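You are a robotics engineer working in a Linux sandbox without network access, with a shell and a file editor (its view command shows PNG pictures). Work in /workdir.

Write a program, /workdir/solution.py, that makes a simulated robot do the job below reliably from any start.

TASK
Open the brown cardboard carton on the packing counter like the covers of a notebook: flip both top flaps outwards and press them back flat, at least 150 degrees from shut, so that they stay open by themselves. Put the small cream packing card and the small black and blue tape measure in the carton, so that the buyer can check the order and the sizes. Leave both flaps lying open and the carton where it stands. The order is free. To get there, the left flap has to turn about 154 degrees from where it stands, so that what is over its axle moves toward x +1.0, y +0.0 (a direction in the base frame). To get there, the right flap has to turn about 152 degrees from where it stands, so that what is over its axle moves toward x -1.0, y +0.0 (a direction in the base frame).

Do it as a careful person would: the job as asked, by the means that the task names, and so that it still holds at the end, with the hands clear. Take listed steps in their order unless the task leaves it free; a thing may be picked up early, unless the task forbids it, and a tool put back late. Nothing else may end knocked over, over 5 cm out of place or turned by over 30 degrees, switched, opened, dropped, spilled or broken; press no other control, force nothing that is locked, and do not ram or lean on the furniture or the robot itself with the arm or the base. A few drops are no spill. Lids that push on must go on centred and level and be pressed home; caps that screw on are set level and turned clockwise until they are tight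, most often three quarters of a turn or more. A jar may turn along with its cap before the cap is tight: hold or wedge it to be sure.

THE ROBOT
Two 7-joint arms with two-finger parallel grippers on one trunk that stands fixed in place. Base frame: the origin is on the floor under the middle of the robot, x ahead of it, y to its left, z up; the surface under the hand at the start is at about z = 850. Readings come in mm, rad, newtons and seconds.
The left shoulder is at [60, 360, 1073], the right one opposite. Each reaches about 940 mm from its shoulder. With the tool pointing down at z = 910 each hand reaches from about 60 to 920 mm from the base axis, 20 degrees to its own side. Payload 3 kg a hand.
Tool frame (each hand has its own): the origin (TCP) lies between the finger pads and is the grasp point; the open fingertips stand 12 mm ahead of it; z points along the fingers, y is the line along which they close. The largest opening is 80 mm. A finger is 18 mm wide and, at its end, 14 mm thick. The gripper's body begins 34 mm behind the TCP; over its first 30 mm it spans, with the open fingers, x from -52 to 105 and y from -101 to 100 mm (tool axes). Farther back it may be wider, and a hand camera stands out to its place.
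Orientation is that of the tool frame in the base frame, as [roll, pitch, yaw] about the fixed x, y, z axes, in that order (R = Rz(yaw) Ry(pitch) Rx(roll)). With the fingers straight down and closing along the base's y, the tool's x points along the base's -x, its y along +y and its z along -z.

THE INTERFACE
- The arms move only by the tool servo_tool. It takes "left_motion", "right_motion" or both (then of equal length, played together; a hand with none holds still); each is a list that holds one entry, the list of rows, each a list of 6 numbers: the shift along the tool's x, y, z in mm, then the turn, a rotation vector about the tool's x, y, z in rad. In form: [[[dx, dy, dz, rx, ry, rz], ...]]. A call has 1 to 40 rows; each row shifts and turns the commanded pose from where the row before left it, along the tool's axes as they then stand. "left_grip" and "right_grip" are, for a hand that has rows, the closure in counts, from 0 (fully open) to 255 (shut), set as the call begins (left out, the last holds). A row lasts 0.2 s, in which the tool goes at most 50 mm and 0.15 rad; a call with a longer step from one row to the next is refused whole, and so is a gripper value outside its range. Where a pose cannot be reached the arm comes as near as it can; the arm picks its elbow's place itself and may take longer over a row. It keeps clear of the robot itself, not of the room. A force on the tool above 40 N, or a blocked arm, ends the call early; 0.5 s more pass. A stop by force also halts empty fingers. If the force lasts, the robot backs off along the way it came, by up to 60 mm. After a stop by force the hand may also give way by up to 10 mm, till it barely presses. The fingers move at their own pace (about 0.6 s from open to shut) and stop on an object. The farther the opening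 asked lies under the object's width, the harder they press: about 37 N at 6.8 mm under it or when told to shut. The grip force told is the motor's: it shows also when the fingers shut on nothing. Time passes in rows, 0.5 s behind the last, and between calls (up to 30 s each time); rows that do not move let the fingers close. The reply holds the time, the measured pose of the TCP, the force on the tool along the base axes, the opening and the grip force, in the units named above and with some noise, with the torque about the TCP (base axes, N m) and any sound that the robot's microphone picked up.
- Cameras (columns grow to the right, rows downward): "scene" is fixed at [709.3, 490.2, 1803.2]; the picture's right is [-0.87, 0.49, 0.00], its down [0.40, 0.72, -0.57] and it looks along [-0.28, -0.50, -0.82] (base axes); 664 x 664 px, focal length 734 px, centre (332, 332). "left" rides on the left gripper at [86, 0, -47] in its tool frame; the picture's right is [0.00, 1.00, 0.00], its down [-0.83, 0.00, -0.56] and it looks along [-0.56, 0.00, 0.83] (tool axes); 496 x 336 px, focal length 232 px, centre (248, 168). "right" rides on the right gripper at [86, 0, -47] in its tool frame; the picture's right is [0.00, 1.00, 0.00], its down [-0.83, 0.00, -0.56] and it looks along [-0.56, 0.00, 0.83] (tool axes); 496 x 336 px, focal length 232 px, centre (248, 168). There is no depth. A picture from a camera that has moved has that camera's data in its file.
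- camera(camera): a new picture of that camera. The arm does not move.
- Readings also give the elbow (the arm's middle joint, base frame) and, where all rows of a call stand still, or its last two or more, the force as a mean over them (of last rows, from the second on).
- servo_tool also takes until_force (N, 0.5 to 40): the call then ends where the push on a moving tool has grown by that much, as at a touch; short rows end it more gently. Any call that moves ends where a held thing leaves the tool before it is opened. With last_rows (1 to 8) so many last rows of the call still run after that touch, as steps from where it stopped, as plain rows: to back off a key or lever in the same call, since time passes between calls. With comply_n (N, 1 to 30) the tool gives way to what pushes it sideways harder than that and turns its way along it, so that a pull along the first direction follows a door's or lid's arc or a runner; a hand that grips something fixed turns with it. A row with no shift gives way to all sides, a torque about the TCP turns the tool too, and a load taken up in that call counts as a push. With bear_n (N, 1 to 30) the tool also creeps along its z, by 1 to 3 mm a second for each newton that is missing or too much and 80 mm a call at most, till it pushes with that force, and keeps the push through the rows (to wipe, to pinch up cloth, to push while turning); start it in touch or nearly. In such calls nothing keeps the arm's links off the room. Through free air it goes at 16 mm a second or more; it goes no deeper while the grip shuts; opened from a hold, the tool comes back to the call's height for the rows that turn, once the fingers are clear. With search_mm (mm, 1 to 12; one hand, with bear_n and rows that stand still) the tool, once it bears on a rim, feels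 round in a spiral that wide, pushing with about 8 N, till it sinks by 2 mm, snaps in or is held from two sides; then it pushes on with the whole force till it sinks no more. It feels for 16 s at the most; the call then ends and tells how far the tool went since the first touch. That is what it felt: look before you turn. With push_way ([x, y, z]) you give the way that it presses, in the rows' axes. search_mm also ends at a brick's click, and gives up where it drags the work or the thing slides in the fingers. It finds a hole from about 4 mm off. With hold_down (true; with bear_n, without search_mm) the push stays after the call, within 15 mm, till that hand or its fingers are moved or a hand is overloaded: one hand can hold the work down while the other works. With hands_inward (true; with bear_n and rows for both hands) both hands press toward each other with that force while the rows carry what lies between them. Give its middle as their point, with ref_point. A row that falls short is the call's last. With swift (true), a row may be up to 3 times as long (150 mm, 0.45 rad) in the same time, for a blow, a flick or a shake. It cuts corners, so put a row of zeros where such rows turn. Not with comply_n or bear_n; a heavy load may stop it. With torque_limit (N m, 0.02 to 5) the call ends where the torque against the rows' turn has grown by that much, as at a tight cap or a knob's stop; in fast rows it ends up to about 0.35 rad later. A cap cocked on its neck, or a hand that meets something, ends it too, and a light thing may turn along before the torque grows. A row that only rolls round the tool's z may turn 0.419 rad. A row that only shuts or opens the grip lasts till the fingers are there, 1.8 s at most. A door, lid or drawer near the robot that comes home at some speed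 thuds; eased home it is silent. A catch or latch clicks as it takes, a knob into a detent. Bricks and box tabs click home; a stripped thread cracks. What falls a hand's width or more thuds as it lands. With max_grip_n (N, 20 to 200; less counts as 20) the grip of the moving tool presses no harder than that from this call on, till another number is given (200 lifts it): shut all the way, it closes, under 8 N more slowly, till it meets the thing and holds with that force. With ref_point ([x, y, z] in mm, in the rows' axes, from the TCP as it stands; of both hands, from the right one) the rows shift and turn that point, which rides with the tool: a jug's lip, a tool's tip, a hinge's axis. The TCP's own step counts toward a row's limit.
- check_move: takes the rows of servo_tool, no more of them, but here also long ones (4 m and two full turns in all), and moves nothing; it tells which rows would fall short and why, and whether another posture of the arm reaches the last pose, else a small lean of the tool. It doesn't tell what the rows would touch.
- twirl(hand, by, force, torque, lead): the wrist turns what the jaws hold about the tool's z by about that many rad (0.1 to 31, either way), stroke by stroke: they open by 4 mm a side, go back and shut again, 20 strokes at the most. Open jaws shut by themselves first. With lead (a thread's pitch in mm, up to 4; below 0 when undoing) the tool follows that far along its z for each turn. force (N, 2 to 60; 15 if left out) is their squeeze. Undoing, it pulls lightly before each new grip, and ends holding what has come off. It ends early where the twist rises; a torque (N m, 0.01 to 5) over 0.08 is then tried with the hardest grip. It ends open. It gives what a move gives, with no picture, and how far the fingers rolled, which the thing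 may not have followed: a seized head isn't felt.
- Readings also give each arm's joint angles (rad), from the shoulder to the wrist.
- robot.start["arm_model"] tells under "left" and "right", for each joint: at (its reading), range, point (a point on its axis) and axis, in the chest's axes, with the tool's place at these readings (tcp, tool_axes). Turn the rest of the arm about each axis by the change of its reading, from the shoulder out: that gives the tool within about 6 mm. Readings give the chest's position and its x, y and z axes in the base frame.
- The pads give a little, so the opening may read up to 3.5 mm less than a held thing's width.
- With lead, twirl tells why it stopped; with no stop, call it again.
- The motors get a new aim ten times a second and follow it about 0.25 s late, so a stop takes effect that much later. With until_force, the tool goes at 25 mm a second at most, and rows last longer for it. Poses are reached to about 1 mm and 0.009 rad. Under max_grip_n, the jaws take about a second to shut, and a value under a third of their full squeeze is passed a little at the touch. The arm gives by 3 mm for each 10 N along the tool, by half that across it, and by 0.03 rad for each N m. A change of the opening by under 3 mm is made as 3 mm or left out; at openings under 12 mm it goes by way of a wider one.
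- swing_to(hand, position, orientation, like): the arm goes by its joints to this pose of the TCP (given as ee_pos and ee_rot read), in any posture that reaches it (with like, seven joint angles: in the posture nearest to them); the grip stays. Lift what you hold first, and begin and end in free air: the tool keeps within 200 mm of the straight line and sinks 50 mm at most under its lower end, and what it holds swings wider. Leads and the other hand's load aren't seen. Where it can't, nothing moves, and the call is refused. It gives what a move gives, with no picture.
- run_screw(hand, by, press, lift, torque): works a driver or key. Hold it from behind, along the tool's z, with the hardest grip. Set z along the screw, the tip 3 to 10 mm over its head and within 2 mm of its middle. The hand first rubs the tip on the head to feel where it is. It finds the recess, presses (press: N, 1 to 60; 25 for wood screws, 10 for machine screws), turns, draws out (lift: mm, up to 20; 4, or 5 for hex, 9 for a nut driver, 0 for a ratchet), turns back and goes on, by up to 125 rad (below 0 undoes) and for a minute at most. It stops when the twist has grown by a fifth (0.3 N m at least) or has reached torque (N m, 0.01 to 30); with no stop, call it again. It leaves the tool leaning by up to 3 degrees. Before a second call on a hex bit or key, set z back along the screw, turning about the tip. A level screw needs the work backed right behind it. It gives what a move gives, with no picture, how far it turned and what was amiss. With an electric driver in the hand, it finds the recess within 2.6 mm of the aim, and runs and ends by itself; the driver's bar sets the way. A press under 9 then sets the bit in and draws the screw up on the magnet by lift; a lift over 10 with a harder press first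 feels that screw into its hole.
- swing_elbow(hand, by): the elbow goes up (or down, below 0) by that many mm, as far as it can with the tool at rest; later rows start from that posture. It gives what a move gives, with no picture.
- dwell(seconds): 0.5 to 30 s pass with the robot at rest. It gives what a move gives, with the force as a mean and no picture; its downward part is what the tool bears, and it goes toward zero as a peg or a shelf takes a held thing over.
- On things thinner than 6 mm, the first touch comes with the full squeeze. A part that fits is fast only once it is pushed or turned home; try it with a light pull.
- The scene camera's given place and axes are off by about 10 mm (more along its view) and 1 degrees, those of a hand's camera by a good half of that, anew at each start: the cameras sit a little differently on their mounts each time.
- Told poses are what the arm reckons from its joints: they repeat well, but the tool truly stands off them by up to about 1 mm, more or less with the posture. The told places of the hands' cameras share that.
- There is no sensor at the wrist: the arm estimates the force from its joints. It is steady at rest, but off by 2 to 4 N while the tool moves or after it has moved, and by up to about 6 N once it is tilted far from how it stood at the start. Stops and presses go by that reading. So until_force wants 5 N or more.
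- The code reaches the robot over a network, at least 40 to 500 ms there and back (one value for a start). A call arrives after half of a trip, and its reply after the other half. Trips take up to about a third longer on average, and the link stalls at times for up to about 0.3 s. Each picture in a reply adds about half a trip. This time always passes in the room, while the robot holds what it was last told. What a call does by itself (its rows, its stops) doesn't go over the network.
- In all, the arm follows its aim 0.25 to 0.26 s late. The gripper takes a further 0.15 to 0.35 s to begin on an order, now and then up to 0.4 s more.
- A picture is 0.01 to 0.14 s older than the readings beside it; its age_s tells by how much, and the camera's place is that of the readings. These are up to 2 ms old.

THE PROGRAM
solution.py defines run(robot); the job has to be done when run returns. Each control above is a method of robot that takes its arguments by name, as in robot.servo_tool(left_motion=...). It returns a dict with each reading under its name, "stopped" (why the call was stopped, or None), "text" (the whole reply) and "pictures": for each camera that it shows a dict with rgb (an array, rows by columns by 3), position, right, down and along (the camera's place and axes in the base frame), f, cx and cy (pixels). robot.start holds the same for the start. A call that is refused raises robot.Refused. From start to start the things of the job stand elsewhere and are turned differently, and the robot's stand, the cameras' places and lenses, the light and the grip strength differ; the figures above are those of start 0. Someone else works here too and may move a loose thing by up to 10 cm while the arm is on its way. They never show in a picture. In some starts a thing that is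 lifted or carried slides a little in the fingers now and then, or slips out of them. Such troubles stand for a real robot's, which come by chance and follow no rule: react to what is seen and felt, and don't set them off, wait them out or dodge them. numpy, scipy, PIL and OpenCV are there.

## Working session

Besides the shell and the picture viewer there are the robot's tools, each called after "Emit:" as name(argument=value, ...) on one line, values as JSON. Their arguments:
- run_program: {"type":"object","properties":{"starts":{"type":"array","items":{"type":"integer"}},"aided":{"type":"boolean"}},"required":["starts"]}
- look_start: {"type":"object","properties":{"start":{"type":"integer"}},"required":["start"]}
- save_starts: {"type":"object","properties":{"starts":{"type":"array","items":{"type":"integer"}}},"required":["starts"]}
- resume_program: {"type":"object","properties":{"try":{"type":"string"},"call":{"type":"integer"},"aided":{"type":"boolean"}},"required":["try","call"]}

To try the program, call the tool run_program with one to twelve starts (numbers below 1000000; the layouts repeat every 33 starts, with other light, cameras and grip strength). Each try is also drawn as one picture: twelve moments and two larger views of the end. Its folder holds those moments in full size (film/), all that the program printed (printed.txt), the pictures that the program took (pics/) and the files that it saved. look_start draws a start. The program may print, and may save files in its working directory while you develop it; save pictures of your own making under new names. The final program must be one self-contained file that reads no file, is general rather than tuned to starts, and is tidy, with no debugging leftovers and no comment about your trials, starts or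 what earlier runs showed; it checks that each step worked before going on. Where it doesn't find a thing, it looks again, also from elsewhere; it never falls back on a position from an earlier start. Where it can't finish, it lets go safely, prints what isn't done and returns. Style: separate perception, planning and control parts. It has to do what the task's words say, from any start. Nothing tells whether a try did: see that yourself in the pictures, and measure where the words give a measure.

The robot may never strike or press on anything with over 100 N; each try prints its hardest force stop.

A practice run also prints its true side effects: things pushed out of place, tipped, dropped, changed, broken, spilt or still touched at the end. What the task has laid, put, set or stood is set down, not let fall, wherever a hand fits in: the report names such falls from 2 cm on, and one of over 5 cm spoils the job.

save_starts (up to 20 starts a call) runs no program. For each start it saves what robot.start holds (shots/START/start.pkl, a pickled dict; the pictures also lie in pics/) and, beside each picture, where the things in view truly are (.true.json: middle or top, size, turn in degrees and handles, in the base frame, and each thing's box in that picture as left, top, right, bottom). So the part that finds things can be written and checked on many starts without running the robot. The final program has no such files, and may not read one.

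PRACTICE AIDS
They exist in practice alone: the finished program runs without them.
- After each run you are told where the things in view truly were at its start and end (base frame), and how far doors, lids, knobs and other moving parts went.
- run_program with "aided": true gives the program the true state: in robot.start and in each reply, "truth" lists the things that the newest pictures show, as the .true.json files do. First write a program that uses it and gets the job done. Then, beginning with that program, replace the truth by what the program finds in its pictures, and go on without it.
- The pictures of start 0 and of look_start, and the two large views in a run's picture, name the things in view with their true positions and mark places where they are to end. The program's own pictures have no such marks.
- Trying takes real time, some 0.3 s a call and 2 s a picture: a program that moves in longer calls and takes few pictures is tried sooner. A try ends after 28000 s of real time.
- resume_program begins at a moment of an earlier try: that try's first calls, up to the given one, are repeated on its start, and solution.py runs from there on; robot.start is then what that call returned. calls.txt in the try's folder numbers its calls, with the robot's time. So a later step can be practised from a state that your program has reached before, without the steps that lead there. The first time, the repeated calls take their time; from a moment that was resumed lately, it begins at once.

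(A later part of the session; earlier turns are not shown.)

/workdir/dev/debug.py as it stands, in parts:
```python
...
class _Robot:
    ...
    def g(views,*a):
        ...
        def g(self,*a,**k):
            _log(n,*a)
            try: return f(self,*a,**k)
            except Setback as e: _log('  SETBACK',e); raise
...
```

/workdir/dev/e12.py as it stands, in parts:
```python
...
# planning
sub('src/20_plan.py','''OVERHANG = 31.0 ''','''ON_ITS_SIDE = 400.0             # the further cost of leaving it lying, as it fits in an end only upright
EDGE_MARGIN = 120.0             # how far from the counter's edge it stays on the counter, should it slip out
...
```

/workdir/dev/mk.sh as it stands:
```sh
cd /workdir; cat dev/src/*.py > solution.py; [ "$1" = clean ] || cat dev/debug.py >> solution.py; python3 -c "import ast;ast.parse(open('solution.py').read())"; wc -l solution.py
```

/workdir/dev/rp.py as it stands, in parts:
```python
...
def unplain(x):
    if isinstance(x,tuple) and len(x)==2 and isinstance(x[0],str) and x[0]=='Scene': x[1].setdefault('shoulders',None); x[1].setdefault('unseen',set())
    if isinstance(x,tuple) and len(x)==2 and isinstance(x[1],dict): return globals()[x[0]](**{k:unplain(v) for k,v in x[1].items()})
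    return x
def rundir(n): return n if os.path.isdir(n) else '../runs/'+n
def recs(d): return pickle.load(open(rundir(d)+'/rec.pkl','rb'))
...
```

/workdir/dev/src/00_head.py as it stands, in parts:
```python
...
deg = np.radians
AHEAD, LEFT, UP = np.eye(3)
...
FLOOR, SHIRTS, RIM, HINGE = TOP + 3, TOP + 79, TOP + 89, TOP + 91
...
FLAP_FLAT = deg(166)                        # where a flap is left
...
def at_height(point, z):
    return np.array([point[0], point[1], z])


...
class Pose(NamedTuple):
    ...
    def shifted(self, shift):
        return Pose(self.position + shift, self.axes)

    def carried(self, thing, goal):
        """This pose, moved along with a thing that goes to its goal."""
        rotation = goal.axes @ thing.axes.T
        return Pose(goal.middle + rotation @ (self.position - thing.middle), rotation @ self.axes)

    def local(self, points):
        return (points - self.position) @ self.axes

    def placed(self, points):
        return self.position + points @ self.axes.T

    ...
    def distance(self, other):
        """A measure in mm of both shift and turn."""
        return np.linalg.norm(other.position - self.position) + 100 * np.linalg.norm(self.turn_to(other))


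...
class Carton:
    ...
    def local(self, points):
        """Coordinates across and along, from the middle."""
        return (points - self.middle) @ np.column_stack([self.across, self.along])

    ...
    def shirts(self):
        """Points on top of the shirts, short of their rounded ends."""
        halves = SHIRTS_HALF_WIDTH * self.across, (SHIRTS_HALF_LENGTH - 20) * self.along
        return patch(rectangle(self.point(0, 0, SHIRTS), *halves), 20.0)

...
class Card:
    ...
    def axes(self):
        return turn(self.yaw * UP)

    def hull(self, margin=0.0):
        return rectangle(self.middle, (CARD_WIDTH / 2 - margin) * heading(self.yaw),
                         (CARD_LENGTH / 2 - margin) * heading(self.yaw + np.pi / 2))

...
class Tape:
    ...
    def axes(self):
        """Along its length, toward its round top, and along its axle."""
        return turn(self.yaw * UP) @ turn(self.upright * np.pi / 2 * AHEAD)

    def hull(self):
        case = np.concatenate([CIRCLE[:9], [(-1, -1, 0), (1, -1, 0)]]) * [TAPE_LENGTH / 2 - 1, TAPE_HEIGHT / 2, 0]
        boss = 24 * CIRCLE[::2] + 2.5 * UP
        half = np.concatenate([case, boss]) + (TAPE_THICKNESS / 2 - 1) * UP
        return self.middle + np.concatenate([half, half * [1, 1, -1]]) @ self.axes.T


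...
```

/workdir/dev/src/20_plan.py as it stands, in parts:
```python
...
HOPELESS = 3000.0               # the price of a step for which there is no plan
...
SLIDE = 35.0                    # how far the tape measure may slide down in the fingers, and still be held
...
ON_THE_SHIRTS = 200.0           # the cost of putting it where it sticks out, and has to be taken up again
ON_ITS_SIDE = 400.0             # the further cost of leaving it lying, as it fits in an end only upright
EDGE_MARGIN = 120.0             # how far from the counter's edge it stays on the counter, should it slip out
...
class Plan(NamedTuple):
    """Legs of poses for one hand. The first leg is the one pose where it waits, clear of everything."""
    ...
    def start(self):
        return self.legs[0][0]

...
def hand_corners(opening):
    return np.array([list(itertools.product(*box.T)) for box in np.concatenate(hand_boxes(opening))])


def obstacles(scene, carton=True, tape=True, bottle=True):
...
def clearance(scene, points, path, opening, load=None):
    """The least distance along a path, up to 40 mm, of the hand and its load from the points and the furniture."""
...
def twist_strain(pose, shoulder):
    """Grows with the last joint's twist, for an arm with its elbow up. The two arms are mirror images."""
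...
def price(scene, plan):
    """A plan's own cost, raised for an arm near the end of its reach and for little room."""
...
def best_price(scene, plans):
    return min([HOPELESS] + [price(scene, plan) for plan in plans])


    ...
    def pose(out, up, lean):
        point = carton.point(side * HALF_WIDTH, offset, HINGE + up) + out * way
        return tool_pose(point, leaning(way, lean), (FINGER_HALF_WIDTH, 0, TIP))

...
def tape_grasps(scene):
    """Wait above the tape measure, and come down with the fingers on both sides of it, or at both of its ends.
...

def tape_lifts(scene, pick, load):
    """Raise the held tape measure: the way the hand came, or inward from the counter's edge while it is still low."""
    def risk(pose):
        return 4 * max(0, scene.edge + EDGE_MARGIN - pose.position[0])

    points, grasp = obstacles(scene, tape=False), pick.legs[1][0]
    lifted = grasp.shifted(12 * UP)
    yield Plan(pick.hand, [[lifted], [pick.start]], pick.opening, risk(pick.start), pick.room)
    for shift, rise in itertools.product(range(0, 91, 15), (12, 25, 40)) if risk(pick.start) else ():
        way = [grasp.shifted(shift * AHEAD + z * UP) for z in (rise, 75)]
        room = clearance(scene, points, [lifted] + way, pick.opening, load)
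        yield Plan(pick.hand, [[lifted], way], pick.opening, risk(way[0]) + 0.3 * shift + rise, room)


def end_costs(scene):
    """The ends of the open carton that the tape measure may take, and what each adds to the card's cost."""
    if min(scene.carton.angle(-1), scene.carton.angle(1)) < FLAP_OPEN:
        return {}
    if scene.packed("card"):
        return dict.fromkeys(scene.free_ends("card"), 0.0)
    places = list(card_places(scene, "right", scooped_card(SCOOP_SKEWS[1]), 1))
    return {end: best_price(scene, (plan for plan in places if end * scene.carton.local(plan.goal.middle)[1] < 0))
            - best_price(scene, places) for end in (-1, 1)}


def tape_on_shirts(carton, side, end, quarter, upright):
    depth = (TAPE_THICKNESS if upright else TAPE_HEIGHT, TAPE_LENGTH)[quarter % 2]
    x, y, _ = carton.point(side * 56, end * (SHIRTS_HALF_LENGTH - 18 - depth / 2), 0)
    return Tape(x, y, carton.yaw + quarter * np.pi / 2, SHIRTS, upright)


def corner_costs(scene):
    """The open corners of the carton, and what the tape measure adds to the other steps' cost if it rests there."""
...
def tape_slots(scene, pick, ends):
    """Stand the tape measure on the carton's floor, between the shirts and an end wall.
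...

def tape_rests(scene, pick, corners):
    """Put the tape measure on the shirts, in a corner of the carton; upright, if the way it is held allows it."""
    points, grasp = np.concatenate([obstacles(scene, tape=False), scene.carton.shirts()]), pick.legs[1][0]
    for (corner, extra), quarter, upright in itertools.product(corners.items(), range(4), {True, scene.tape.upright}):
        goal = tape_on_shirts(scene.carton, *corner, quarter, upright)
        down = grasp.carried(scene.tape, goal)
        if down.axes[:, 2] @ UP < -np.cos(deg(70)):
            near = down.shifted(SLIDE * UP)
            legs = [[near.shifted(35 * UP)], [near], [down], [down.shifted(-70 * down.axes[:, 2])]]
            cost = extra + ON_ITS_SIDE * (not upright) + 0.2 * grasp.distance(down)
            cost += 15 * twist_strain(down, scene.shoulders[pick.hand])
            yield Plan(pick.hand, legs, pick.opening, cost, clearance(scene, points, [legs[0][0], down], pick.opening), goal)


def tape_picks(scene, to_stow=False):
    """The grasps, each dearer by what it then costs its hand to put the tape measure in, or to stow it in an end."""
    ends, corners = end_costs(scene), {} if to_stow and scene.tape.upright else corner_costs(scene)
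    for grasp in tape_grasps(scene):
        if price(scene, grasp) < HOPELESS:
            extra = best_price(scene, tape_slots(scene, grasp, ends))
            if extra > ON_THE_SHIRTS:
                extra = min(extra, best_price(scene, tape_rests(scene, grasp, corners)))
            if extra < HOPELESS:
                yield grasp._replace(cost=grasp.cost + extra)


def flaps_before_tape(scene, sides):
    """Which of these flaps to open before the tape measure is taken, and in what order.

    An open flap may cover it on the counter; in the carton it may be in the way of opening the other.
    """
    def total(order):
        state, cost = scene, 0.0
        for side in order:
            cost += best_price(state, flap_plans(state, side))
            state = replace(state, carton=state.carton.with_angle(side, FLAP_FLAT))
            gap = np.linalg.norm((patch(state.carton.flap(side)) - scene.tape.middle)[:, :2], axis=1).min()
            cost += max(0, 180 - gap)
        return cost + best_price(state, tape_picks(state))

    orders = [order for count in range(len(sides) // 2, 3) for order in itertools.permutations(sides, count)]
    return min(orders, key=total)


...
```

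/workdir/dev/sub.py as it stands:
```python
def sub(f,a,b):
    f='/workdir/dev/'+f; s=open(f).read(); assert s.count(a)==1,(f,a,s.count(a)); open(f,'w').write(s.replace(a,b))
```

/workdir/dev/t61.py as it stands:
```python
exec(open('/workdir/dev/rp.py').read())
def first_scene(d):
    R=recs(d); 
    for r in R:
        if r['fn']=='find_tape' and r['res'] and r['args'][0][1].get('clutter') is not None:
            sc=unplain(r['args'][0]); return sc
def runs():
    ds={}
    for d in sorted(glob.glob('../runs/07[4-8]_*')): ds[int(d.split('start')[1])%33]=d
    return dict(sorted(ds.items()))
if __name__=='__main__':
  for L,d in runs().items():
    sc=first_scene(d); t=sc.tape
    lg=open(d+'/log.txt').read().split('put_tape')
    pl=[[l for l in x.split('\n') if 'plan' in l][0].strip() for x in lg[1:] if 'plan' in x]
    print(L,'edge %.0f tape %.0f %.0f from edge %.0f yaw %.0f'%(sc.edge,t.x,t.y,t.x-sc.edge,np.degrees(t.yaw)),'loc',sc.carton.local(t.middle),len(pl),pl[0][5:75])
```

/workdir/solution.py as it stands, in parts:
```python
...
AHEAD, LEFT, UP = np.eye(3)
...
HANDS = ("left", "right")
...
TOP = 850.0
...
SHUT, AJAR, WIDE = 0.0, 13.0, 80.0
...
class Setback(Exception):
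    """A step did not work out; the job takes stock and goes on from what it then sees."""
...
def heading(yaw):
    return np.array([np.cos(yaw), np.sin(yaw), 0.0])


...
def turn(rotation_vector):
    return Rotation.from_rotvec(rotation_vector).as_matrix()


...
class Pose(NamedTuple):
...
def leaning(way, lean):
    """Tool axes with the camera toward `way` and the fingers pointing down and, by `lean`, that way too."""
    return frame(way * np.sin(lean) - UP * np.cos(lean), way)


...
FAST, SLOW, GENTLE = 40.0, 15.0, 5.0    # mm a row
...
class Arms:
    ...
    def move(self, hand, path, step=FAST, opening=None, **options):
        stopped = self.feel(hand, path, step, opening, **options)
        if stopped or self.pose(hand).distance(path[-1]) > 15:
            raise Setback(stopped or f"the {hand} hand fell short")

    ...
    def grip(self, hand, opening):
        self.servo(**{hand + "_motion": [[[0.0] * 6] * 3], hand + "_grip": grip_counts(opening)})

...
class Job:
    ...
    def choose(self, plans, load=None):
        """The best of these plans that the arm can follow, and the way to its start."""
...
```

```bash
cd /workdir/dev; cat > e13.py <<'E'
from sub import sub
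s=open('src/20_plan.py').read()
a=s.index('def tape_rests'); b=s.index('def tape_picks')
s=s[:a]+'''def tape_rests(scene, pick, corners):
    """Put the tape measure on the shirts, in a corner of the carton: upright, if the fingers' lean allows it.

    If it has to lie, then with its round top inward, where there is room for the hand that will stand it up.
    """
    carton, tape, grasp = scene.carton, scene.tape, pick.legs[1][0]
    points = np.concatenate([obstacles(scene, tape=False), carton.shirts()])
    for (side, end), quarter, upright in itertools.product(corners, range(4), {True, tape.upright}):
        goal = tape_on_shirts(carton, side, end, quarter, upright)
        down = grasp.carried(tape, goal)
        if down.axes[:, 2] @ UP < -np.cos(deg(70)):
            near = down.shifted(SLIDE * UP)
            legs = [[near.shifted(35 * UP)], [near], [down], [down.shifted(-70 * down.axes[:, 2])]]
            cost = corners[side, end] + (not upright) * ON_ITS_SIDE + 100 * end * goal.axes[:, 1] @ carton.along
            cost += 0.2 * grasp.distance(down) + 15 * twist_strain(down, scene.shoulders[pick.hand])
            room = clearance(scene, points, [legs[0][0], down], pick.opening)
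            yield Plan(pick.hand, legs, pick.opening, cost, room, goal)


'''+s[b:]
s=s.replace('ON_ITS_SIDE = 400.0 ','ON_ITS_SIDE = 500.0 ')
open('src/20_plan.py','w').write(s)
E
python3 e13.py; cat > t62.py <<'E'
exec(open('/workdir/dev/t61.py').read().split("if __name__")[0])
from multiprocessing import Pool
def before_tape(d):
    import re
    R=recs(d); log=open(rundir(d)+'/log.txt').read()
    i=int(re.findall(r'\[(\d+)\] find_(?:card|bottle)',log.split('\nput_tape')[0])[-1])
    return unplain(R[i]['args'][0])
def one(a):
    L,d=a; sc=before_tape(d); sc.unseen=set(); t0=time.time()
    pick=min(tape_picks(sc),key=lambda p:price(sc,p)); g=pick.legs[1][0]
    load=g.local(np.concatenate([sc.tape.hull(),sc.tape.hull()-SLIDE*UP]))
    lf=min(tape_lifts(sc,pick,load),key=lambda p:price(sc,p))
    out='L%-2d e%4.0f pick %s %4.0f open %2.0f lift %s room %2.0f'%(L,sc.tape.x-sc.edge,pick.hand[0],price(sc,pick),pick.opening,(lf.legs[1][0].position-g.position).round(),lf.room)
    if len(sys.argv)>1:
      for yaw in range(20,360,90):
        s2=replace(sc,tape=replace(sc.tape,upright=False,yaw=deg(yaw)))
        P=[p for p in tape_picks(s2)]
        if not P: out+=' | none      '; continue
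        pick=min(P,key=lambda p:price(s2,p)); pl=min(tape_rests(s2,pick,corner_costs(s2)),key=lambda p:price(s2,p))
        out+=' | %s %4.0f l%2.0f %s r%2.0f'%(pick.hand[0],price(s2,pick),np.degrees(np.arccos(-pick.start.axes[2,2])),'UP ' if pl.goal.upright else 'lie',pl.room)
    return out+' %.0fs'%(time.time()-t0)
if __name__=='__main__':
    with Pool(os.cpu_count()) as p:
        for o in p.map(one,list(runs().items()),1): print(o)
E
nproc; time python3 t62.py 1
```

```text
2
L0  e 117 pick l  111 open 80 lift [15.  0. 12.] room 33 | l  426 l25 UP  r 8 | l  769 l 0 lie r 5 | l  743 l 0 lie r 7 | l  476 l25 UP  r 8 14s
L1  e  37 pick r  377 open 80 lift [15.  0. 12.] room  8 | r  838 l35 lie r 6 | r  512 l55 UP  r 6 | r  825 l35 lie r 6 | r  878 l 0 lie r 6 11s
L2  e 173 pick l  154 open 80 lift [ 3. 15. 73.] room  7 | l  426 l25 UP  r 8 | l  819 l35 lie r 6 | l  812 l25 lie r 7 | l  831 l35 lie r 6 9s
L3  e  77 pick l  107 open 80 lift [45.  0. 12.] room 31 | l  600 l35 UP  r 3 | r  518 l25 UP  r 8 | l  751 l 0 lie r 7 | l  452 l25 UP  r 8 14s
L4  e  49 pick r  365 open 54 lift [30.  0. 25.] room 13 | r  834 l35 lie r 6 | r  526 l55 UP  r 6 | r  824 l35 lie r 6 | r  872 l 0 lie r 6 9s
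L5  e 292 pick l  211 open 80 lift [23. 11. 70.] room  8 | l  633 l35 UP  r 3 | l  816 l 0 lie r 5 | l  765 l 0 lie r 7 | l  467 l25 UP  r 7 7s
L6  e 238 pick l  335 open 54 lift [ 0.  0. 75.] room 40 | l  779 l35 UP  r 3 | l  708 l25 UP  r 0 | l  739 l35 UP  r 3 | l  698 l25 UP  r 0 9s
L7  e 194 pick l  176 open 80 lift [-12.  23.  70.] room 13 | l  572 l35 UP  r 3 | l  822 l20 lie r 6 | l  790 l35 lie r 6 | l  484 l25 UP  r 8 7s
L8  e 392 pick l  373 open 54 lift [-10. -24.  70.] room 17 | l  959 l25 lie r 4 | l  548 l25 UP  r 7 | l  919 l25 lie r 4 | l  977 l25 lie r 7 4s
L9  e 227 pick l   78 open 80 lift [ -0. -16.  73.] room 26 | l  576 l35 UP  r 3 | l  449 l25 UP  r 8 | l  743 l 0 lie r 7 | l  457 l25 UP  r 7 9s
L10 e  75 pick l   82 open 80 lift [45.  0. 12.] room 40 | l  576 l35 UP  r 3 | l  482 l25 UP  r 7 | l  621 l35 UP  r 3 | l  468 l25 UP  r 7 11s
L11 e 213 pick l  327 open 54 lift [ 0.  0. 75.] room 40 | l  751 l55 UP  r 6 | l  624 l55 UP  r 6 | l  774 l35 UP  r 3 | l  742 l25 UP  r 0 8s
L12 e 262 pick l  388 open 80 lift [ 0.  0. 75.] room 40 | l  680 l55 UP  r 6 | r  657 l55 UP  r 6 | l  930 l 0 lie r 6 | l  794 l25 UP  r 0 7s
L13 e 114 pick l   76 open 80 lift [ 11. -11.  73.] room 40 | l  582 l35 UP  r 3 | r  507 l25 UP  r 8 | r  468 l25 UP  r 7 | l  463 l25 UP  r 7 12s
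L14 e 107 pick l   98 open 80 lift [15.  0. 12.] room 40 | l  572 l35 UP  r 3 | l  461 l25 UP  r 8 | l  559 l35 UP  r 3 | l  452 l25 UP  r 7 11s
L15 e 156 pick l  388 open 54 lift [12. 23. 70.] room 10 | l  680 l35 UP  r 3 | r  890 l35 lie r 6 | l  897 l 0 lie r 6 | r  928 l35 lie r 6 4s
L16 e  59 pick l   88 open 80 lift [60.  0. 12.] room 28 | l  496 l25 UP  r 8 | l  785 l20 lie r 6 | l  519 l55 UP  r10 | l  578 l25 UP  r 8 11s
L17 e 209 pick l  316 open 54 lift [ 0.  0. 75.] room 40 | l  593 l55 UP  r 6 | l  799 l 0 lie r 5 | l  822 l 0 lie r 5 | l  684 l25 UP  r 0 6s
L18 e 357 pick l  106 open 80 lift [13.  8. 73.] room 22 | l  597 l35 UP  r 3 | l  455 l25 UP  r 8 | l  774 l 0 lie r 5 | l  796 l 0 lie r 7 6s
L19 e  74 pick l  122 open 80 lift [45.  0. 12.] room 35 | l  591 l35 UP  r 3 | l  430 l25 UP  r 8 | l  525 l35 UP  r 3 | l  460 l25 UP  r 7 11s
L20 e 237 pick l  119 open 80 lift [ 5. 15. 73.] room 17 | l  576 l35 UP  r 3 | l  801 l 0 lie r 5 | l  753 l 0 lie r 7 | l  808 l 0 lie r 5 4s
L21 e 145 pick l   76 open 80 lift [14. -7. 73.] room 40 | l  464 l25 UP  r 8 | r  574 l25 UP  r 8 | l  544 l35 UP  r 3 | l  452 l25 UP  r 7 11s
L22 e  37 pick l  351 open 54 lift [90.  0. 12.] room 30 | l  648 l55 UP  r 9 | r  529 l55 UP  r 9 | l  639 l35 UP  r 3 | l  635 l35 UP  r 3 8s
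L23 e 311 pick l  408 open 54 lift [-14.  21.  70.] room 34 | l 1020 l35 lie r 4 | l  968 l35 lie r 6 | l 1046 l20 lie r 6 | l 1093 l35 lie r 3 5s
L24 e  85 pick l   87 open 80 lift [45.  0. 12.] room 40 | l  441 l25 UP  r 8 | r  512 l25 UP  r 8 | l  765 l 0 lie r 7 | l  458 l25 UP  r 8 10s
L25 e 317 pick l  227 open 80 lift [-11. -11.  73.] room 15 | l  704 l35 UP  r 3 | l  499 l25 UP  r 7 | l  786 l 0 lie r 7 | l  770 l 0 lie r 5 7s
L26 e 178 pick l   84 open 80 lift [ -5. -15.  73.] room 18 | l  423 l25 UP  r 8 | l  765 l 0 lie r 5 | l  738 l 0 lie r 7 | l  789 l 0 lie r 5 5s
L27 e 219 pick l  146 open 80 lift [14.  6. 73.] room  7 | l  419 l25 UP  r 8 | l  762 l 0 lie r 5 | l  744 l 0 lie r 7 | l  446 l25 UP  r 8 8s
L28 e 108 pick l  130 open 80 lift [15.  0. 12.] room 38 | l  562 l35 UP  r 3 | l  480 l25 UP  r 8 | l  744 l 0 lie r 7 | l  584 l25 UP  r 7 8s
L29 e 405 pick l  403 open 54 lift [-23. -11.  70.] room 18 | l  807 l55 UP  r 6 | l  793 l25 UP  r 0 | l 1103 l 0 lie r 5 | r 1027 l25 lie r 4 4s
L30 e 241 pick l   93 open 80 lift [15. -2. 73.] room 37 | l  447 l25 UP  r 7 | l  473 l25 UP  r 7 | l  536 l35 UP  r 3 | l  448 l25 UP  r 7 11s
L31 e 180 pick l  350 open 54 lift [ 0.  0. 75.] room 40 | l  829 l20 lie r 6 | l  725 l25 UP  r 0 | l  814 l20 lie r 6 | l  711 l55 UP  r 8 6s
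L32 e 210 pick l  138 open 80 lift [ 4. 15. 73.] room 13 | l  417 l25 UP  r 8 | l  782 l35 lie r 6 | l  802 l25 lie r 7 | l  794 l35 lie r 6 5s
real	2m17.250s
user	4m30.536s
sys	0m0.260s
```

```bash
cd /workdir/dev; cat src/12_room.py
```

```text
def find_counter(views):
    """The x of the counter's front edge and of the wall behind it, or None."""
    pitch = 2.0
    grid = level_grid((150, -650), (1250, 500), pitch, TOP)
    steps, ridges = [], []
    for view in views:
        pixels = view.project(grid)
        seen = ndimage.minimum_filter1d(sample(view.clear, pixels), 15, axis=0) > 0.99
        level = np.log(sample(view.colour.mean(2), pixels) + 0.1)
        step = ndimage.gaussian_filter1d(level, 1.0, axis=0, order=1)
        ridge = ndimage.gaussian_filter1d(level, 2.0, axis=0, order=2)
        steps.append(np.where(seen, np.clip(step, -0.03, 0.03), np.nan))
        ridges.append(np.where(seen, np.clip(ridge, -0.004, 0.004), np.nan))
    x = grid[:, 0, 0]

    def profile(images):
        stack = np.concatenate(images, axis=1)
        return np.nansum(stack, axis=1) / (np.isfinite(stack).sum(1) + 100)

    front = profile(steps) * (x < 650)
    if front.max() < 0.008:
        return None
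    near = np.abs(x - x[front.argmax()]) <= 3 * pitch
    edge = np.average(x[near], weights=np.maximum(front[near] - 0.5 * front.max(), 0))
    return edge, x[np.argmax(profile(ridges) * (x > edge + 400))]


def agreement(views, images, grid):
    """How well the fine detail of the images matches at each point of a level grid."""
    total, own, count = 0.0, 0.0, 0.0
    for view, image in zip(views, images):
        pixels = view.project(grid)
        seen = cv2.blur(sample(view.clear, pixels), (9, 9)) > 0.99
        detail = sample(image, pixels)
        detail -= cv2.blur(detail, (7, 7))
        detail *= (seen / np.sqrt(cv2.blur((detail ** 2).sum(2), (7, 7)) + 0.02 ** 2))[..., None]
        total, own, count = total + detail, own + (detail ** 2).sum(2), count + seen
    shared = cv2.blur((total ** 2).sum(2) - own, (7, 7)) / np.maximum(count * (count - 1), 1)
    return np.where(count >= 3, shared - 0.6 / np.maximum(count, 1), 0).astype(np.float32)


def find_clutter(views, edge, wall):
    """Points on what stands on the counter: where the views agree, and most see nothing better along their rays."""
    pitch, low = 3.0, np.array([edge + 10, -750])
    floor = np.array([(x, y, TOP) for x in (edge - 250, edge + 4) for y in (-250, 250)])
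    views = [view.without([floor + (view.position[1] + y) * LEFT for y in (-450, 0, 450)]) for view in views]
    grids = [level_grid(low, (wall - 20, 800), pitch, z) for z in TOP + np.arange(0, 250, 8.0)]
    light_and_hue = np.array([[0.33, 0.7], [0.33, 0], [0.33, -0.7]], np.float32)
    images = [np.log(view.colour + 0.15) @ light_and_hue for view in views]
    scores = [agreement(views, images, grid) for grid in grids]
    points = np.concatenate([grid[score > 0.2] for grid, score in zip(grids, scores)])
    values = np.concatenate([score[score > 0.2] for score in scores])
    votes = np.zeros(len(points))
    for view in views:
        rows, columns = view.clear.shape
        pixels = np.mgrid[:columns:2, :rows:2].T
        best = np.max([sample(score, (view.on_level(pixels, grid[0, 0, 2])[..., 1::-1] - low[::-1]) / pitch)
                       for grid, score in zip(grids, scores)], axis=0)
        at = (view.project(points) / 2).T[::-1]
        rival = ndimage.map_coordinates(best * view.clear[::2, ::2], at, order=1)
        votes += (rival > 0) * np.where(values > 0.85 * rival, 1.0, -2.0)
    points = points[(votes > 0) & (points[:, 2] > TOP + 10)]
    return points[cKDTree(points).query_ball_point(points, 14.0, return_length=True) >= 18]


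def find_marks(views, edge, wall):
    """Points where most views show detail on the plain counter, as on things too low to count as clutter."""
    grid, count, marked = level_grid((edge + 14, -800), (wall - 20, 800), 3.0, TOP + 2), 0, 0
    for view in views:
        pixels = view.project(grid)
        seen = cv2.blur(sample(view.clear, pixels), (7, 7)) > 0.99
        slope = ndimage.gaussian_gradient_magnitude(np.log(sample(view.colour.mean(2), pixels) + 0.1), 1.0)
        count, marked = count + seen, marked + (seen & (slope > 0.025))
    return grid[::2, ::2][(marked > 0.65 * np.maximum(count, 2))[::2, ::2]]


def foreign(points, scene):
    """The points that belong to none of the things of the job."""
    other = np.any(np.abs(scene.carton.local(points)) > np.array([HALF_WIDTH, HALF_LENGTH]) + 22, axis=1)
    if scene.tape:
        other &= np.linalg.norm((points - scene.tape.middle)[:, :2], axis=1) > 52
    if scene.bottle:
        ahead, aside, _ = (points - scene.bottle.middle).T
        other &= np.hypot(np.minimum(ahead, 0), aside) > BOTTLE_RADIUS + 20     # what shows through it misleads
    if scene.card:
        other &= scene.card.gaps(points) > 10
    return points[other]


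def columns_under(points):
    tops = {}
    for x, y, z in points:
        cell = (round(x / 12) * 12, round(y / 12) * 12)
        tops[cell] = max(z, tops.get(cell, TOP))
    return np.array([(x, y, z) for (x, y), top in tops.items() for z in np.arange(top, TOP, -25)]).reshape(-1, 3)
```

```bash
cd /workdir/dev; cat > e14.py <<'E'
from sub import sub
s=open('src/20_plan.py').read()
a=s.index('def tape_rests'); b=s.index('def flaps_before_tape')
s=s[:a]+'''def tape_rests(scene, pick, corners):
    """Put the tape measure on the shirts, in a corner of the carton: upright, if the hand can turn it so.

    If it has to lie, then with its round top inward, where there is room for the hand that will stand it up.
    """
    carton, tape, points, grasp = scene.carton, scene.tape, obstacles(scene, tape=False), pick.legs[1][0]
    for (side, end), quarter, upright in itertools.product(corners, range(4), {True, tape.upright}):
        goal = tape_on_shirts(carton, side, end, quarter, upright)
        down = grasp.carried(tape, goal)
        if down.placed(hand_corners(pick.opening))[..., 2].min() > SHIRTS + 3:
            near = down.shifted(SLIDE * UP)
            legs = [[near.shifted(35 * UP)], [near], [down], [down.shifted(-70 * down.axes[:, 2])]]
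            cost = corners[side, end] + (not upright) * ON_ITS_SIDE + 100 * end * goal.axes[:, 1] @ carton.along
            cost += 0.2 * grasp.distance(down) + 15 * twist_strain(down, scene.shoulders[pick.hand])
            room = clearance(scene, points, [legs[0][0], down], pick.opening)
            yield Plan(pick.hand, legs, pick.opening, cost, room, goal)


def tape_picks(scene, to_stow=False):
    """The grasps, each dearer by what it then costs its hand to put the tape measure in.

    On its way to be stowed in an end, it goes back on the shirts only to be stood up.
    """
    ends, corners = end_costs(scene), {} if to_stow and scene.tape.upright else corner_costs(scene)
    for grasp in tape_grasps(scene):
        if price(scene, grasp) < HOPELESS:
            extra = best_price(scene, tape_slots(scene, grasp, ends))
            if extra > ON_THE_SHIRTS:
                rests = (rest for rest in tape_rests(scene, grasp, corners) if rest.goal.upright or not to_stow)
                extra = min(extra, best_price(scene, rests))
            if extra < HOPELESS:
                yield grasp._replace(cost=grasp.cost + extra)


'''+s[b:]
s=s.replace('ON_ITS_SIDE = 500.0 ','ON_ITS_SIDE = 280.0 ')
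a=s.index('def tape_lifts'); b=s.index('def end_costs')
s=s[:a]+'''def tape_lifts(scene, pick, load):
    """Raise the held tape measure: the way the hand came, or inward from the counter's edge while it is still low."""
    def risk(pose):
        return 4 * max(0, scene.edge + EDGE_MARGIN - pose.position[0])

    points, grasp = obstacles(scene, tape=False), pick.legs[1][0]
    lifted = grasp.shifted(12 * UP)
    yield Plan(pick.hand, [[lifted], [pick.start]], pick.opening, risk(pick.start), pick.room)
    for shift in itertools.product(range(0, 91, 15), range(-100, 101, 50), (15, 30)) if risk(pick.start) else ():
        way = [grasp.shifted(np.array(shift)), grasp.shifted(at_height(shift, 75))]
        room = clearance(scene, points, [lifted] + way, pick.opening, load)
        yield Plan(pick.hand, [[lifted], way], pick.opening, risk(way[0]) + np.abs(shift) @ [0.3, 0.5, 1], room)


'''+s[b:]
open('src/20_plan.py','w').write(s)
E
python3 e14.py; cat >> t62.py <<'E'
E
python3 - <<'E'
s=open('/workdir/dev/t62.py').read()
s=s.replace("""'UP ' if pl.goal.upright else 'lie',pl.room)
""","""'UP ' if pl.goal.upright else 'lie',pl.room)
        if not pl.goal.upright:
            s3=replace(s2,tape=pl.goal,carton=replace(s2.carton,plus_angle=FLAP_FLAT,minus_angle=FLAP_FLAT)); P=list(tape_picks(s3,True))
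            if not P: out+='>none'; continue
            pick=min(P,key=lambda p:price(s3,p)); pl=min(tape_rests(s3,pick,corner_costs(s3)),key=lambda p:price(s3,p))
            out+='>%s%3.0f l%2.0f r%2.0f%s'%(pick.hand[0],price(s3,pick),np.degrees(np.arccos(-pick.start.axes[2,2])),pick.room,'U' if pl.goal.upright else 'L')
""").replace("range(20,360,90)","range(50,360,120)")
open('/workdir/dev/t62.py','w').write(s)
E
time python3 t62.py 1
```

```text
L0  e 117 pick l  111 open 80 lift [15.  0. 15.] room 34 | l  526 l 0 lie r36>r398 l25 r 7U | l  526 l 0 lie r 7>r398 l25 r 7U | l  468 l25 UP  r13 9s
L1  e  37 pick r  377 open 80 lift [30. 50. 15.] room  6 | r  569 l55 UP  r 6 | l  589 l 0 lie r39>r381 l25 r 7U | r  658 l 0 lie r 6>l381 l25 r 7U 8s
L2  e 173 pick l  154 open 80 lift [ 3. 15. 73.] room  7 | none       | l  587 l25 lie r 8>r399 l25 r 7U | none       5s
L3  e  77 pick l  107 open 80 lift [45.  0. 15.] room 31 | l  488 l25 UP  r 8 | l  465 l 0 lie r33>r402 l25 r 7U | l  445 l25 UP  r13 10s
L4  e  49 pick r  365 open 54 lift [ 60. 100.  30.] room 11 | r  569 l55 UP  r 6 | l  542 l 0 lie r39>r380 l25 r 7U | r  652 l 0 lie r 6>l382 l25 r 7U 6s
L5  e 292 pick l  211 open 80 lift [23. 11. 70.] room  8 | l  569 l 0 lie r 7>l375 l25 r 7U | l  703 l35 lie r 6>r392 l25 r 7U | l  450 l25 UP  r13 6s
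L6  e 238 pick l  335 open 54 lift [ 0.  0. 75.] room 40 | l  524 l 0 lie r39>l417 l25 r 7U | l  534 l 0 lie r39>l417 l25 r 7U | l  512 l 0 lie r39>l423 l25 r 7U 10s
L7  e 194 pick l  176 open 80 lift [-12.  23.  70.] room 13 | l  501 l55 UP  r39 | l  532 l 0 lie r 8>r397 l25 r 7U | l  483 l25 UP  r 8 6s
L8  e 392 pick l  373 open 54 lift [-10. -24.  70.] room 17 | l  632 l 0 lie r39>r408 l25 r 7U | l  541 l25 UP  r13 | l  757 l25 lie r 7>r408 l25 r 7U 6s
L9  e 227 pick l   78 open 80 lift [ -0. -16.  73.] room 26 | l  443 l25 UP  r 9 | l  466 l 0 lie r39>r383 l25 r 7U | l  440 l25 UP  r13 7s
L10 e  75 pick l   82 open 80 lift [45.  0. 15.] room 40 | l  458 l25 UP  r13 | l  472 l 0 lie r34>r403 l25 r 7U | l  451 l25 UP  r13 10s
L11 e 213 pick l  327 open 54 lift [ 0.  0. 75.] room 40 | l  542 l 0 lie r39>r392 l25 r 7U | l  521 l 0 lie r39>r392 l25 r 7U | l  551 l 0 lie r39>r407 l25 r 7U 10s
L12 e 262 pick l  388 open 80 lift [ 0.  0. 75.] room 40 | l  653 l 0 lie r39>r406 l25 r 7U | l  661 l 0 lie r39>r406 l25 r 7U | l  558 l 0 lie r39>r406 l25 r 7U 10s
L13 e 114 pick l   76 open 80 lift [ 11. -11.  73.] room 40 | l  533 l 0 lie r39>l397 l25 r 7U | r  457 l25 UP  r13 | l  446 l25 UP  r13 10s
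L14 e 107 pick l   98 open 80 lift [15.  0. 15.] room 40 | l  431 l25 UP  r 9 | l  471 l 0 lie r36>r405 l25 r 7U | l  435 l25 UP  r13 12s
L15 e 156 pick l  388 open 54 lift [12. 23. 70.] room 10 | r  603 l55 UP  r 6 | l  644 l 0 lie r 6>r381 l25 r 7U | l  634 l 0 lie r34>r381 l25 r 7U 7s
L16 e  59 pick l   88 open 80 lift [60.  0. 15.] room 28 | l  436 l25 UP  r 9 | l  556 l 0 lie r 8>r400 l25 r 7U | l  529 l 0 lie r39>r400 l25 r 7U 12s
L17 e 209 pick l  316 open 54 lift [ 0.  0. 75.] room 40 | l  513 l 0 lie r39>l417 l25 r 7U | l  566 l 0 lie r39>l417 l25 r 7U | l  498 l 0 lie r39>l423 l25 r 7U 10s
L18 e 357 pick l  106 open 80 lift [13.  8. 73.] room 22 | l  512 l 0 lie r39>r382 l25 r 7U | l  463 l 0 lie r39>r382 l25 r 7U | l  544 l 0 lie r35>r382 l25 r 7U 10s
L19 e  74 pick l  122 open 80 lift [45.  0. 15.] room 35 | l  447 l25 UP  r 9 | l  474 l 0 lie r35>r410 l25 r 7U | l  443 l25 UP  r13 10s
L20 e 237 pick l  119 open 80 lift [ 5. 15. 73.] room 17 | l  502 l55 UP  r39 | l  545 l 0 lie r 7>r383 l25 r 7U | l  513 l 0 lie r34>r383 l25 r 7U 9s
L21 e 145 pick l   76 open 80 lift [14. -7. 73.] room 40 | l  442 l25 UP  r10 | l  474 l 0 lie r39>r384 l25 r 7U | l  436 l25 UP  r13 10s
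L22 e  37 pick l  351 open 54 lift [90.  0. 15.] room 30 | l  580 l 0 lie r39>l394 l25 r 7U | l  538 l 0 lie r39>r417 l25 r 7U | l  551 l 0 lie r39>l394 l25 r 7U 11s
L23 e 311 pick l  408 open 54 lift [-14.  21.  70.] room 34 | l  660 l55 UP  r 6 | l  896 l35 lie r17>none | l 1331 l 0 lie r 6>none 7s
L24 e  85 pick l   87 open 80 lift [45.  0. 15.] room 40 | l  475 l25 UP  r 8 | l  466 l 0 lie r33>r400 l25 r 7U | l  458 l25 UP  r 8 11s
L25 e 317 pick l  227 open 80 lift [-11. -11.  73.] room 15 | l  614 l 0 lie r 7>l548 l25 r 7U | l  550 l 0 lie r36>l548 l25 r 7U | l  475 l 0 lie r36>l548 l25 r 7U 10s
L26 e 178 pick l   84 open 80 lift [ -5. -15.  73.] room 18 | l  484 l25 UP  r 9 | l  521 l 0 lie r 7>r397 l25 r 7U | l  494 l 0 lie r39>r397 l25 r 7U 8s
L27 e 219 pick l  146 open 80 lift [14.  6. 73.] room  7 | l  410 l25 UP  r 8 | l  521 l 0 lie r 8>r401 l25 r 7U | l  441 l25 UP  r13 8s
L28 e 108 pick l  130 open 80 lift [15.  0. 15.] room 39 | l  508 l55 UP  r39 | l  472 l 0 lie r39>l510 l25 r 7U | l  485 l 0 lie r35>l510 l25 r 7U 9s
L29 e 405 pick l  403 open 54 lift [-23. -11.  70.] room 18 | l  643 l55 UP  r 6 | l  832 l 0 lie r39>l399 l25 r 7U | r  807 l25 lie r 4>l399 l25 r 7U 6s
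L30 e 241 pick l   93 open 80 lift [15. -2. 73.] room 37 | l  426 l25 UP  r13 | l  463 l 0 lie r34>r401 l25 r 7U | l  431 l25 UP  r13 10s
L31 e 180 pick l  350 open 54 lift [ 0.  0. 75.] room 40 | l  549 l 0 lie r39>r416 l25 r 7U | l  519 l 0 lie r39>r416 l25 r 7U | l  652 l 0 lie r 6>r406 l25 r 7U 9s
L32 e 210 pick l  138 open 80 lift [ 4. 15. 73.] room 13 | none       | l  561 l 0 lie r 8>r397 l25 r 7U | l  577 l 0 lie r39>r397 l25 r 7U 6s
real	2m28.758s
user	4m48.760s
sys	0m0.171s
```

```bash
cd /workdir/dev; cat > topple.py <<'E'


# ---- dev only: knock the tape measure over before it is first taken
_pt=Job.put_tape
def _topple(self,*a,**k):
    if not getattr(self,'toppled',False):
        self.toppled=True; sc=self.scene; t=sc.tape; P=[]
        for sg,half,hand in itertools.product((1,-1),(0,1),HANDS):
            w=sg*heading(t.yaw+np.pi/2); ax=leaning(heading(t.yaw+np.pi/2+half*np.pi),0.0)
            a0=Pose(at_height(t.middle-38*w,TOP+66),ax); a1=a0.shifted(50*w)
            legs=[[a0.shifted(70*UP)],[a0],[a1],[a1.shifted(70*UP)]]
            land=t.middle+60*w; free=np.linalg.norm((obstacles(sc,tape=False)-land)[:,:2],axis=1).min()
            P.append(Plan(hand,legs,SHUT,15*twist_strain(a0,sc.shoulders[hand])+5*max(0,70-free)+5*max(0,sc.edge+70-land[0]),clearance(sc,obstacles(sc,tape=False),[l[0] for l in legs],SHUT)))
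        p,r=self.choose(P); self.arms.move(p.hand,r,opening=SHUT); self.arms.move(p.hand,p.legs[1],SLOW); self.arms.move(p.hand,p.legs[2],5.0); self.arms.move(p.hand,p.legs[3],SLOW)
        sc.unseen.add('tape'); raise Setback('toppled for a test')
    return _pt(self,*a,**k)
Job.put_tape=_topple
E
sh mk.sh; cat topple.py >> ../solution.py
```

```text
2153 solution.py
```

Emit:
run_program(starts=[330], aided=true)

```text
start 330: the program ran to its end; ended at 243 s after 134 calls; force stops 0; side effects: none; picture: runs/085_start330/film.png
truly, at the start (base frame, mm): left flap middle [582.0, 100.0, 952.0], turned to 10.8 degrees (shut 0.0, open 170.0); right flap middle [458.0, 100.0, 954.0], turned to 12.9 degrees (shut 0.0, open 170.0); packing card middle [410.0, -320.0, 850.0], turned -90.0 degrees; unsealed red-marked Brivenn t-shirt carton middle [520.0, 100.0, 895.0], turned -180.0 degrees; tape measure middle [413.0, 384.0, 883.0], turned -16.0 degrees; bagged t-shirt middle [518.0, 98.0, 917.0]; bagged t-shirt middle [519.0, 101.0, 892.0]; rubber stamp middle [580.0, -230.0, 889.0], turned -90.0 degrees; lid middle [800.0, 200.0, 1060.0], turned -90.0 degrees
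truly, at the end (base frame, mm): left flap middle [696.0, 100.0, 954.0], turned to 167.1 degrees (shut 0.0, open 170.0); right flap middle [346.0, 101.0, 953.0], turned to 168.2 degrees (shut 0.0, open 170.0); packing card middle [518.0, -65.0, 888.0], turned 0.0 degrees; unsealed red-marked Brivenn t-shirt carton middle [522.0, 101.0, 895.0], turned 180.0 degrees; tape measure middle [521.0, 263.0, 887.0], turned 0.0 degrees; rubber stamp middle [580.0, -230.0, 889.0], turned -90.0 degrees
truly, parts that move: left flap turns from 0 (shut) to 170 (open) degrees: 10.8 at the start, 2.4 to 167.1 on the way, 167.1 at the end; right flap turns from 0 (shut) to 170 (open) degrees: 12.9 at the start, 12.9 to 168.2 on the way, 168.2 at the end; cash box key turns from 0 (shut) to 90 (open) degrees: 0 at the start, 0 to 0 on the way, 0 at the end; cash box lid turns from 0 (shut) to 105 (open) degrees: -0 at the start, -0 to -0 on the way, -0 at the end; iron heat dial turns from 0 (shut) to 270 (open) degrees: 0 at the start, 0 to 0 on the way, 0 at the end; top packing counter drawer slides from 0 (shut) to 488 (open) mm: 0 at the start, 0 to 0 on the way, 0 at the end
put the tape measure in: toppled for a test
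put the card in: the card is not where it was
Done.
```

```bash
cd /workdir; sed -n '/^put_tape/,/^put_card/p' runs/085_start330/log.txt | cut -c1-200 | grep -v -E "find_card|find_bottle|find_carton" | head -70
```

```text
put_tape
    plan left [417.3 404.2 965.4] z [0.05, 0.2, -0.98] cost 84 room 40 open 80 7.9s
      #57 112.7 l 14 [417.  404.5 965.6] F [1.2, -0.2, 1.4] w 79.9 q [ 0.  -0.4 -0.1  2.8 -0.4  0.7 -1.6] ez 1394.0 
    [18] find_tape 1 [422.  420.7 883.5] 165 True err [-0.   0.7  0.5 -0.5] 0.1s
    plan left [417.8 405.7 965.4] z [0.06, 0.2, -0.98] cost 84 room 40 open 80 8.0s
      #60 119.3 l 1 [418.3 405.9 965.6] F [0.6, -0.5, 1.0] w 79.9 q [ 0.  -0.4 -0.1  2.8 -0.4  0.7 -1.6] ez 1394.0 
      #61 122.9 l 6 [421.2 420.6 892.2] F [0.2, -0.8, 0.5] w 79.9 q [-0.1 -0.2 -0.1  2.9 -0.5  0.4 -1.6] ez 1399.0 
    [19] find_tape 1 [421.4 420.2 883.5] 165 True err [-0.6  0.2  0.5 -0. ] 0.1s
      #63 126.1 l 3 [421.1 420.5 892.3] F [1.1, -0.9, 1.0] w 70.4 q [-0.1 -0.2 -0.1  2.9 -0.5  0.4 -1.6] ez 1399.0 
    plan left [422.  420.7 904. ] z [0.06, 0.2, -0.98] cost 0 room 40 open 80 0.5s
      #65 128.1 l 6 [417.5 405.  965.9] F [-0.7, 0.4, -2.3] w 70.4 q [ 0.  -0.4 -0.1  2.8 -0.4  0.7 -1.6] ez 1394.0 
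    plan left [ 521.   258.7 1036. ] z [0.0, 0.21, -0.98] cost 28 room 10 open 80 0.3s
      #67 131.6 l 13 [ 521.5  258.7 1035.2] F [1.7, 0.3, -0.5] w 70.4 q [ 0.1 -0.2  0.2  2.3 -0.2  1.  -1.2] ez 1398.0 
      #68 136.6 l 22 [520.8 264.1 934.8] F [0.4, -0.8, -0.8] w 70.4 q [ 0.1  0.   0.2  2.4 -0.3  0.8 -1.1] ez 1387.9 
      #69 141.7 l 21 [521.  264.4 896.2] F [0.4, -2.3, 0.1] w 70.4 q [ 0.1  0.1  0.2  2.4 -0.4  0.7 -1. ] ez 1379.1 stopped in row 21 (left hand): the force on the tool changed by as much as was asked
      #70 143.3 l 3 [521.  263.3 896.3] F [0.5, -1.4, 2.0] w 79.9 q [ 0.1  0.1  0.2  2.4 -0.4  0.7 -1. ] ez 1379.1 
      #71 146.0 l 10 [ 521.5  259.6 1036.5] F [1.1, -0.3, -0.4] w 79.9 q [ 0.1 -0.2  0.2  2.3 -0.2  1.  -1.2] ez 1398.0 
    [20] find_tape 1 [521.  263.7 886.5] -0 True err [ 0.   0.7 -0.5 -0.1] 0.0s
      #74 149.1 l 10 [ 437.3  399.1 1294. ] F [-1.5, -0.4, 1.4] w 79.9 q [-0.  -0.5 -0.1  1.9  0.   1.7 -1.1] ez 1392.0 
      #75 151.0 l 3 [ 438.   398.7 1294.2] F [0.9, -1.6, 1.0] w 0.0 q [-0.  -0.5 -0.1  1.9  0.   1.7 -1.1] ez 1393.0 
take_stock
put_card
```

```bash
cd /workdir/dev; cat > topple.py <<'E'


# ---- dev only: lay the tape measure on its side before it is first taken
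_pt=Job.put_tape
def _topple(self,*a,**k):
    if not getattr(self,'toppled',False):
        self.toppled=True; sc=self.scene; t=sc.tape; P=[]
        for half,hand,l0,yw,dx,dy in itertools.product((0,1),HANDS,deg([-15,0,15]),deg([0,50,-50]),(0,40,-40),(0,50)):
            way=heading(t.yaw+np.pi/2+half*np.pi); g=Pose(at_height(t.middle,TOP+42),leaning(way,l0))
            w2=turn(yw*UP)@way; q=Pose(at_height(t.middle+dx*AHEAD+dy*LEFT,TOP+44),leaning(w2,l0+deg(45)))
            legs=[[g.shifted(-75*g.axes[:,2])],[g],[g.shifted(15*UP),q.shifted(15*UP),q],[q.shifted(-70*q.axes[:,2])]]
            land=q.position-25*w2; free=np.linalg.norm((obstacles(sc,tape=False)-land)[:,:2],axis=1).min()
            cost=15*twist_strain(g,sc.shoulders[hand])+15*twist_strain(q,sc.shoulders[hand])+5*max(0,70-free)+5*max(0,sc.edge+70-land[0])+abs(dx)*.2+dy*.2+10*abs(yw)
            if cost<200: P.append(Plan(hand,legs,WIDE,cost,clearance(sc,obstacles(sc,tape=False),[p for l in legs for p in l],WIDE)))
        p,r=self.choose(P); A=self.arms; A.move(p.hand,r,opening=WIDE); A.move(p.hand,p.legs[1],SLOW); A.grip(p.hand,SHUT); A.move(p.hand,p.legs[2],SLOW); A.grip(p.hand,WIDE); A.move(p.hand,p.legs[3],SLOW)
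        sc.unseen.add('tape'); raise Setback('toppled for a test')
    return _pt(self,*a,**k)
Job.put_tape=_topple
E
sh mk.sh; cat topple.py >> ../solution.py
```

```text
2153 solution.py
```

Emit:
run_program(starts=[330,343], aided=true)

```text
start 330: the program ran to its end; ended at 358 s after 199 calls; force stops 0; side effects: none; picture: runs/086_start330/film.png
truly, at the start (base frame, mm): left flap middle [582.0, 100.0, 952.0], turned to 10.8 degrees (shut 0.0, open 170.0); right flap middle [458.0, 100.0, 954.0], turned to 12.9 degrees (shut 0.0, open 170.0); packing card middle [410.0, -320.0, 850.0], turned -90.0 degrees; unsealed red-marked Brivenn t-shirt carton middle [520.0, 100.0, 895.0], turned -180.0 degrees; tape measure middle [413.0, 384.0, 883.0], turned -16.0 degrees; bagged t-shirt middle [518.0, 98.0, 917.0]; bagged t-shirt middle [519.0, 101.0, 892.0]; rubber stamp middle [580.0, -230.0, 889.0], turned -90.0 degrees; lid middle [800.0, 200.0, 1060.0], turned -90.0 degrees
truly, at the end (base frame, mm): left flap middle [695.0, 100.0, 953.0], turned to 167.8 degrees (shut 0.0, open 170.0); right flap middle [345.0, 100.0, 953.0], turned to 168.3 degrees (shut 0.0, open 170.0); packing card middle [488.0, -66.0, 889.0], turned 0.0 degrees; unsealed red-marked Brivenn t-shirt carton middle [520.0, 100.0, 895.0], turned -180.0 degrees; tape measure middle [520.0, 262.0, 887.0], turned 1.0 degrees; rubber stamp middle [580.0, -230.0, 889.0], turned -90.0 degrees
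truly, parts that move: left flap turns from 0 (shut) to 170 (open) degrees: 10.8 at the start, 2.3 to 167.8 on the way, 167.8 at the end; right flap turns from 0 (shut) to 170 (open) degrees: 12.9 at the start, 12.9 to 168.3 on the way, 168.3 at the end; cash box key turns from 0 (shut) to 90 (open) degrees: 0 at the start, 0 to 0 on the way, 0 at the end; cash box lid turns from 0 (shut) to 105 (open) degrees: -0 at the start, -0 to -0 on the way, -0 at the end; iron heat dial turns from 0 (shut) to 270 (open) degrees: 0 at the start, 0 to 0 on the way, 0 at the end; top packing counter drawer slides from 0 (shut) to 488 (open) mm: 0 at the start, 0 to 0 on the way, 0 at the end
open the far flap: the carton is not where it was
put the tape measure in: toppled for a test
Done.

start 343: the program ran to its end; ended at 455 s after 385 calls; force stops 0; side effects: tape measure was let fall 4 cm into its place; picture: runs/086_start343/film.png
truly, at the start (base frame, mm): left flap middle [639.0, 33.0, 952.0], turned to 10.8 degrees (shut 0.0, open 170.0); right flap middle [518.0, 4.0, 954.0], turned to 12.9 degrees (shut 0.0, open 170.0); packing card middle [410.0, -370.0, 850.0], turned -90.0 degrees; unsealed red-marked Brivenn t-shirt carton middle [579.0, 18.0, 895.0], turned -167.0 degrees; tape measure middle [409.0, 377.0, 883.0], turned -135.0 degrees; lid middle [800.0, 150.0, 1060.0], turned -90.0 degrees; bagged t-shirt middle [578.0, 16.0, 917.0]; bagged t-shirt middle [578.0, 19.0, 892.0]; rubber stamp middle [580.0, -280.0, 889.0], turned -90.0 degrees; water bottle middle [800.0, 150.0, 956.0], turned -90.0 degrees; bagged t-shirt middle [579.0, 21.0, 867.0]; tumbler middle [800.0, 270.0, 896.0], turned -90.0 degrees
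truly, at the end (base frame, mm): left flap middle [748.0, 59.0, 954.0], turned to 167.0 degrees (shut 0.0, open 170.0); right flap middle [408.0, -23.0, 953.0], turned to 168.1 degrees (shut 0.0, open 170.0); packing card middle [530.0, 177.0, 889.0], turned -166.0 degrees; unsealed red-marked Brivenn t-shirt carton middle [578.0, 18.0, 895.0], turned -167.0 degrees; tape measure middle [447.0, 342.0, 866.0], turned -133.0 degrees; rubber stamp middle [580.0, -280.0, 889.0], turned -90.0 degrees; lid middle [824.0, 156.0, 1060.0], turned -92.0 degrees
truly, parts that move: left flap turns from 0 (shut) to 170 (open) degrees: 10.8 at the start, 2.7 to 167 on the way, 167 at the end; right flap turns from 0 (shut) to 170 (open) degrees: 12.9 at the start, 12.9 to 168.1 on the way, 168.1 at the end; cash box key turns from 0 (shut) to 90 (open) degrees: 0 at the start, 0 to 0 on the way, 0 at the end; cash box lid turns from 0 (shut) to 105 (open) degrees: -0 at the start, -0 to -0 on the way, -0 at the end; top packing counter drawer slides from 0 (shut) to 488 (open) mm: 0 at the start, 0 to 0 on the way, 0 at the end
put the tape measure in: toppled for a test
put the tape measure in: it has slipped out of the fingers
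put the tape measure in: there is no room for the hand, or no arm reaches
put the tape measure in: it has slipped out of the fingers
put the tape measure in: there is no room for the hand, or no arm reaches
put the tape measure in: it has slipped out of the fingers
put the tape measure in: it has slipped out of the fingers
put the tape measure in: it has slipped out of the fingers
Not done: put the tape measure in
```

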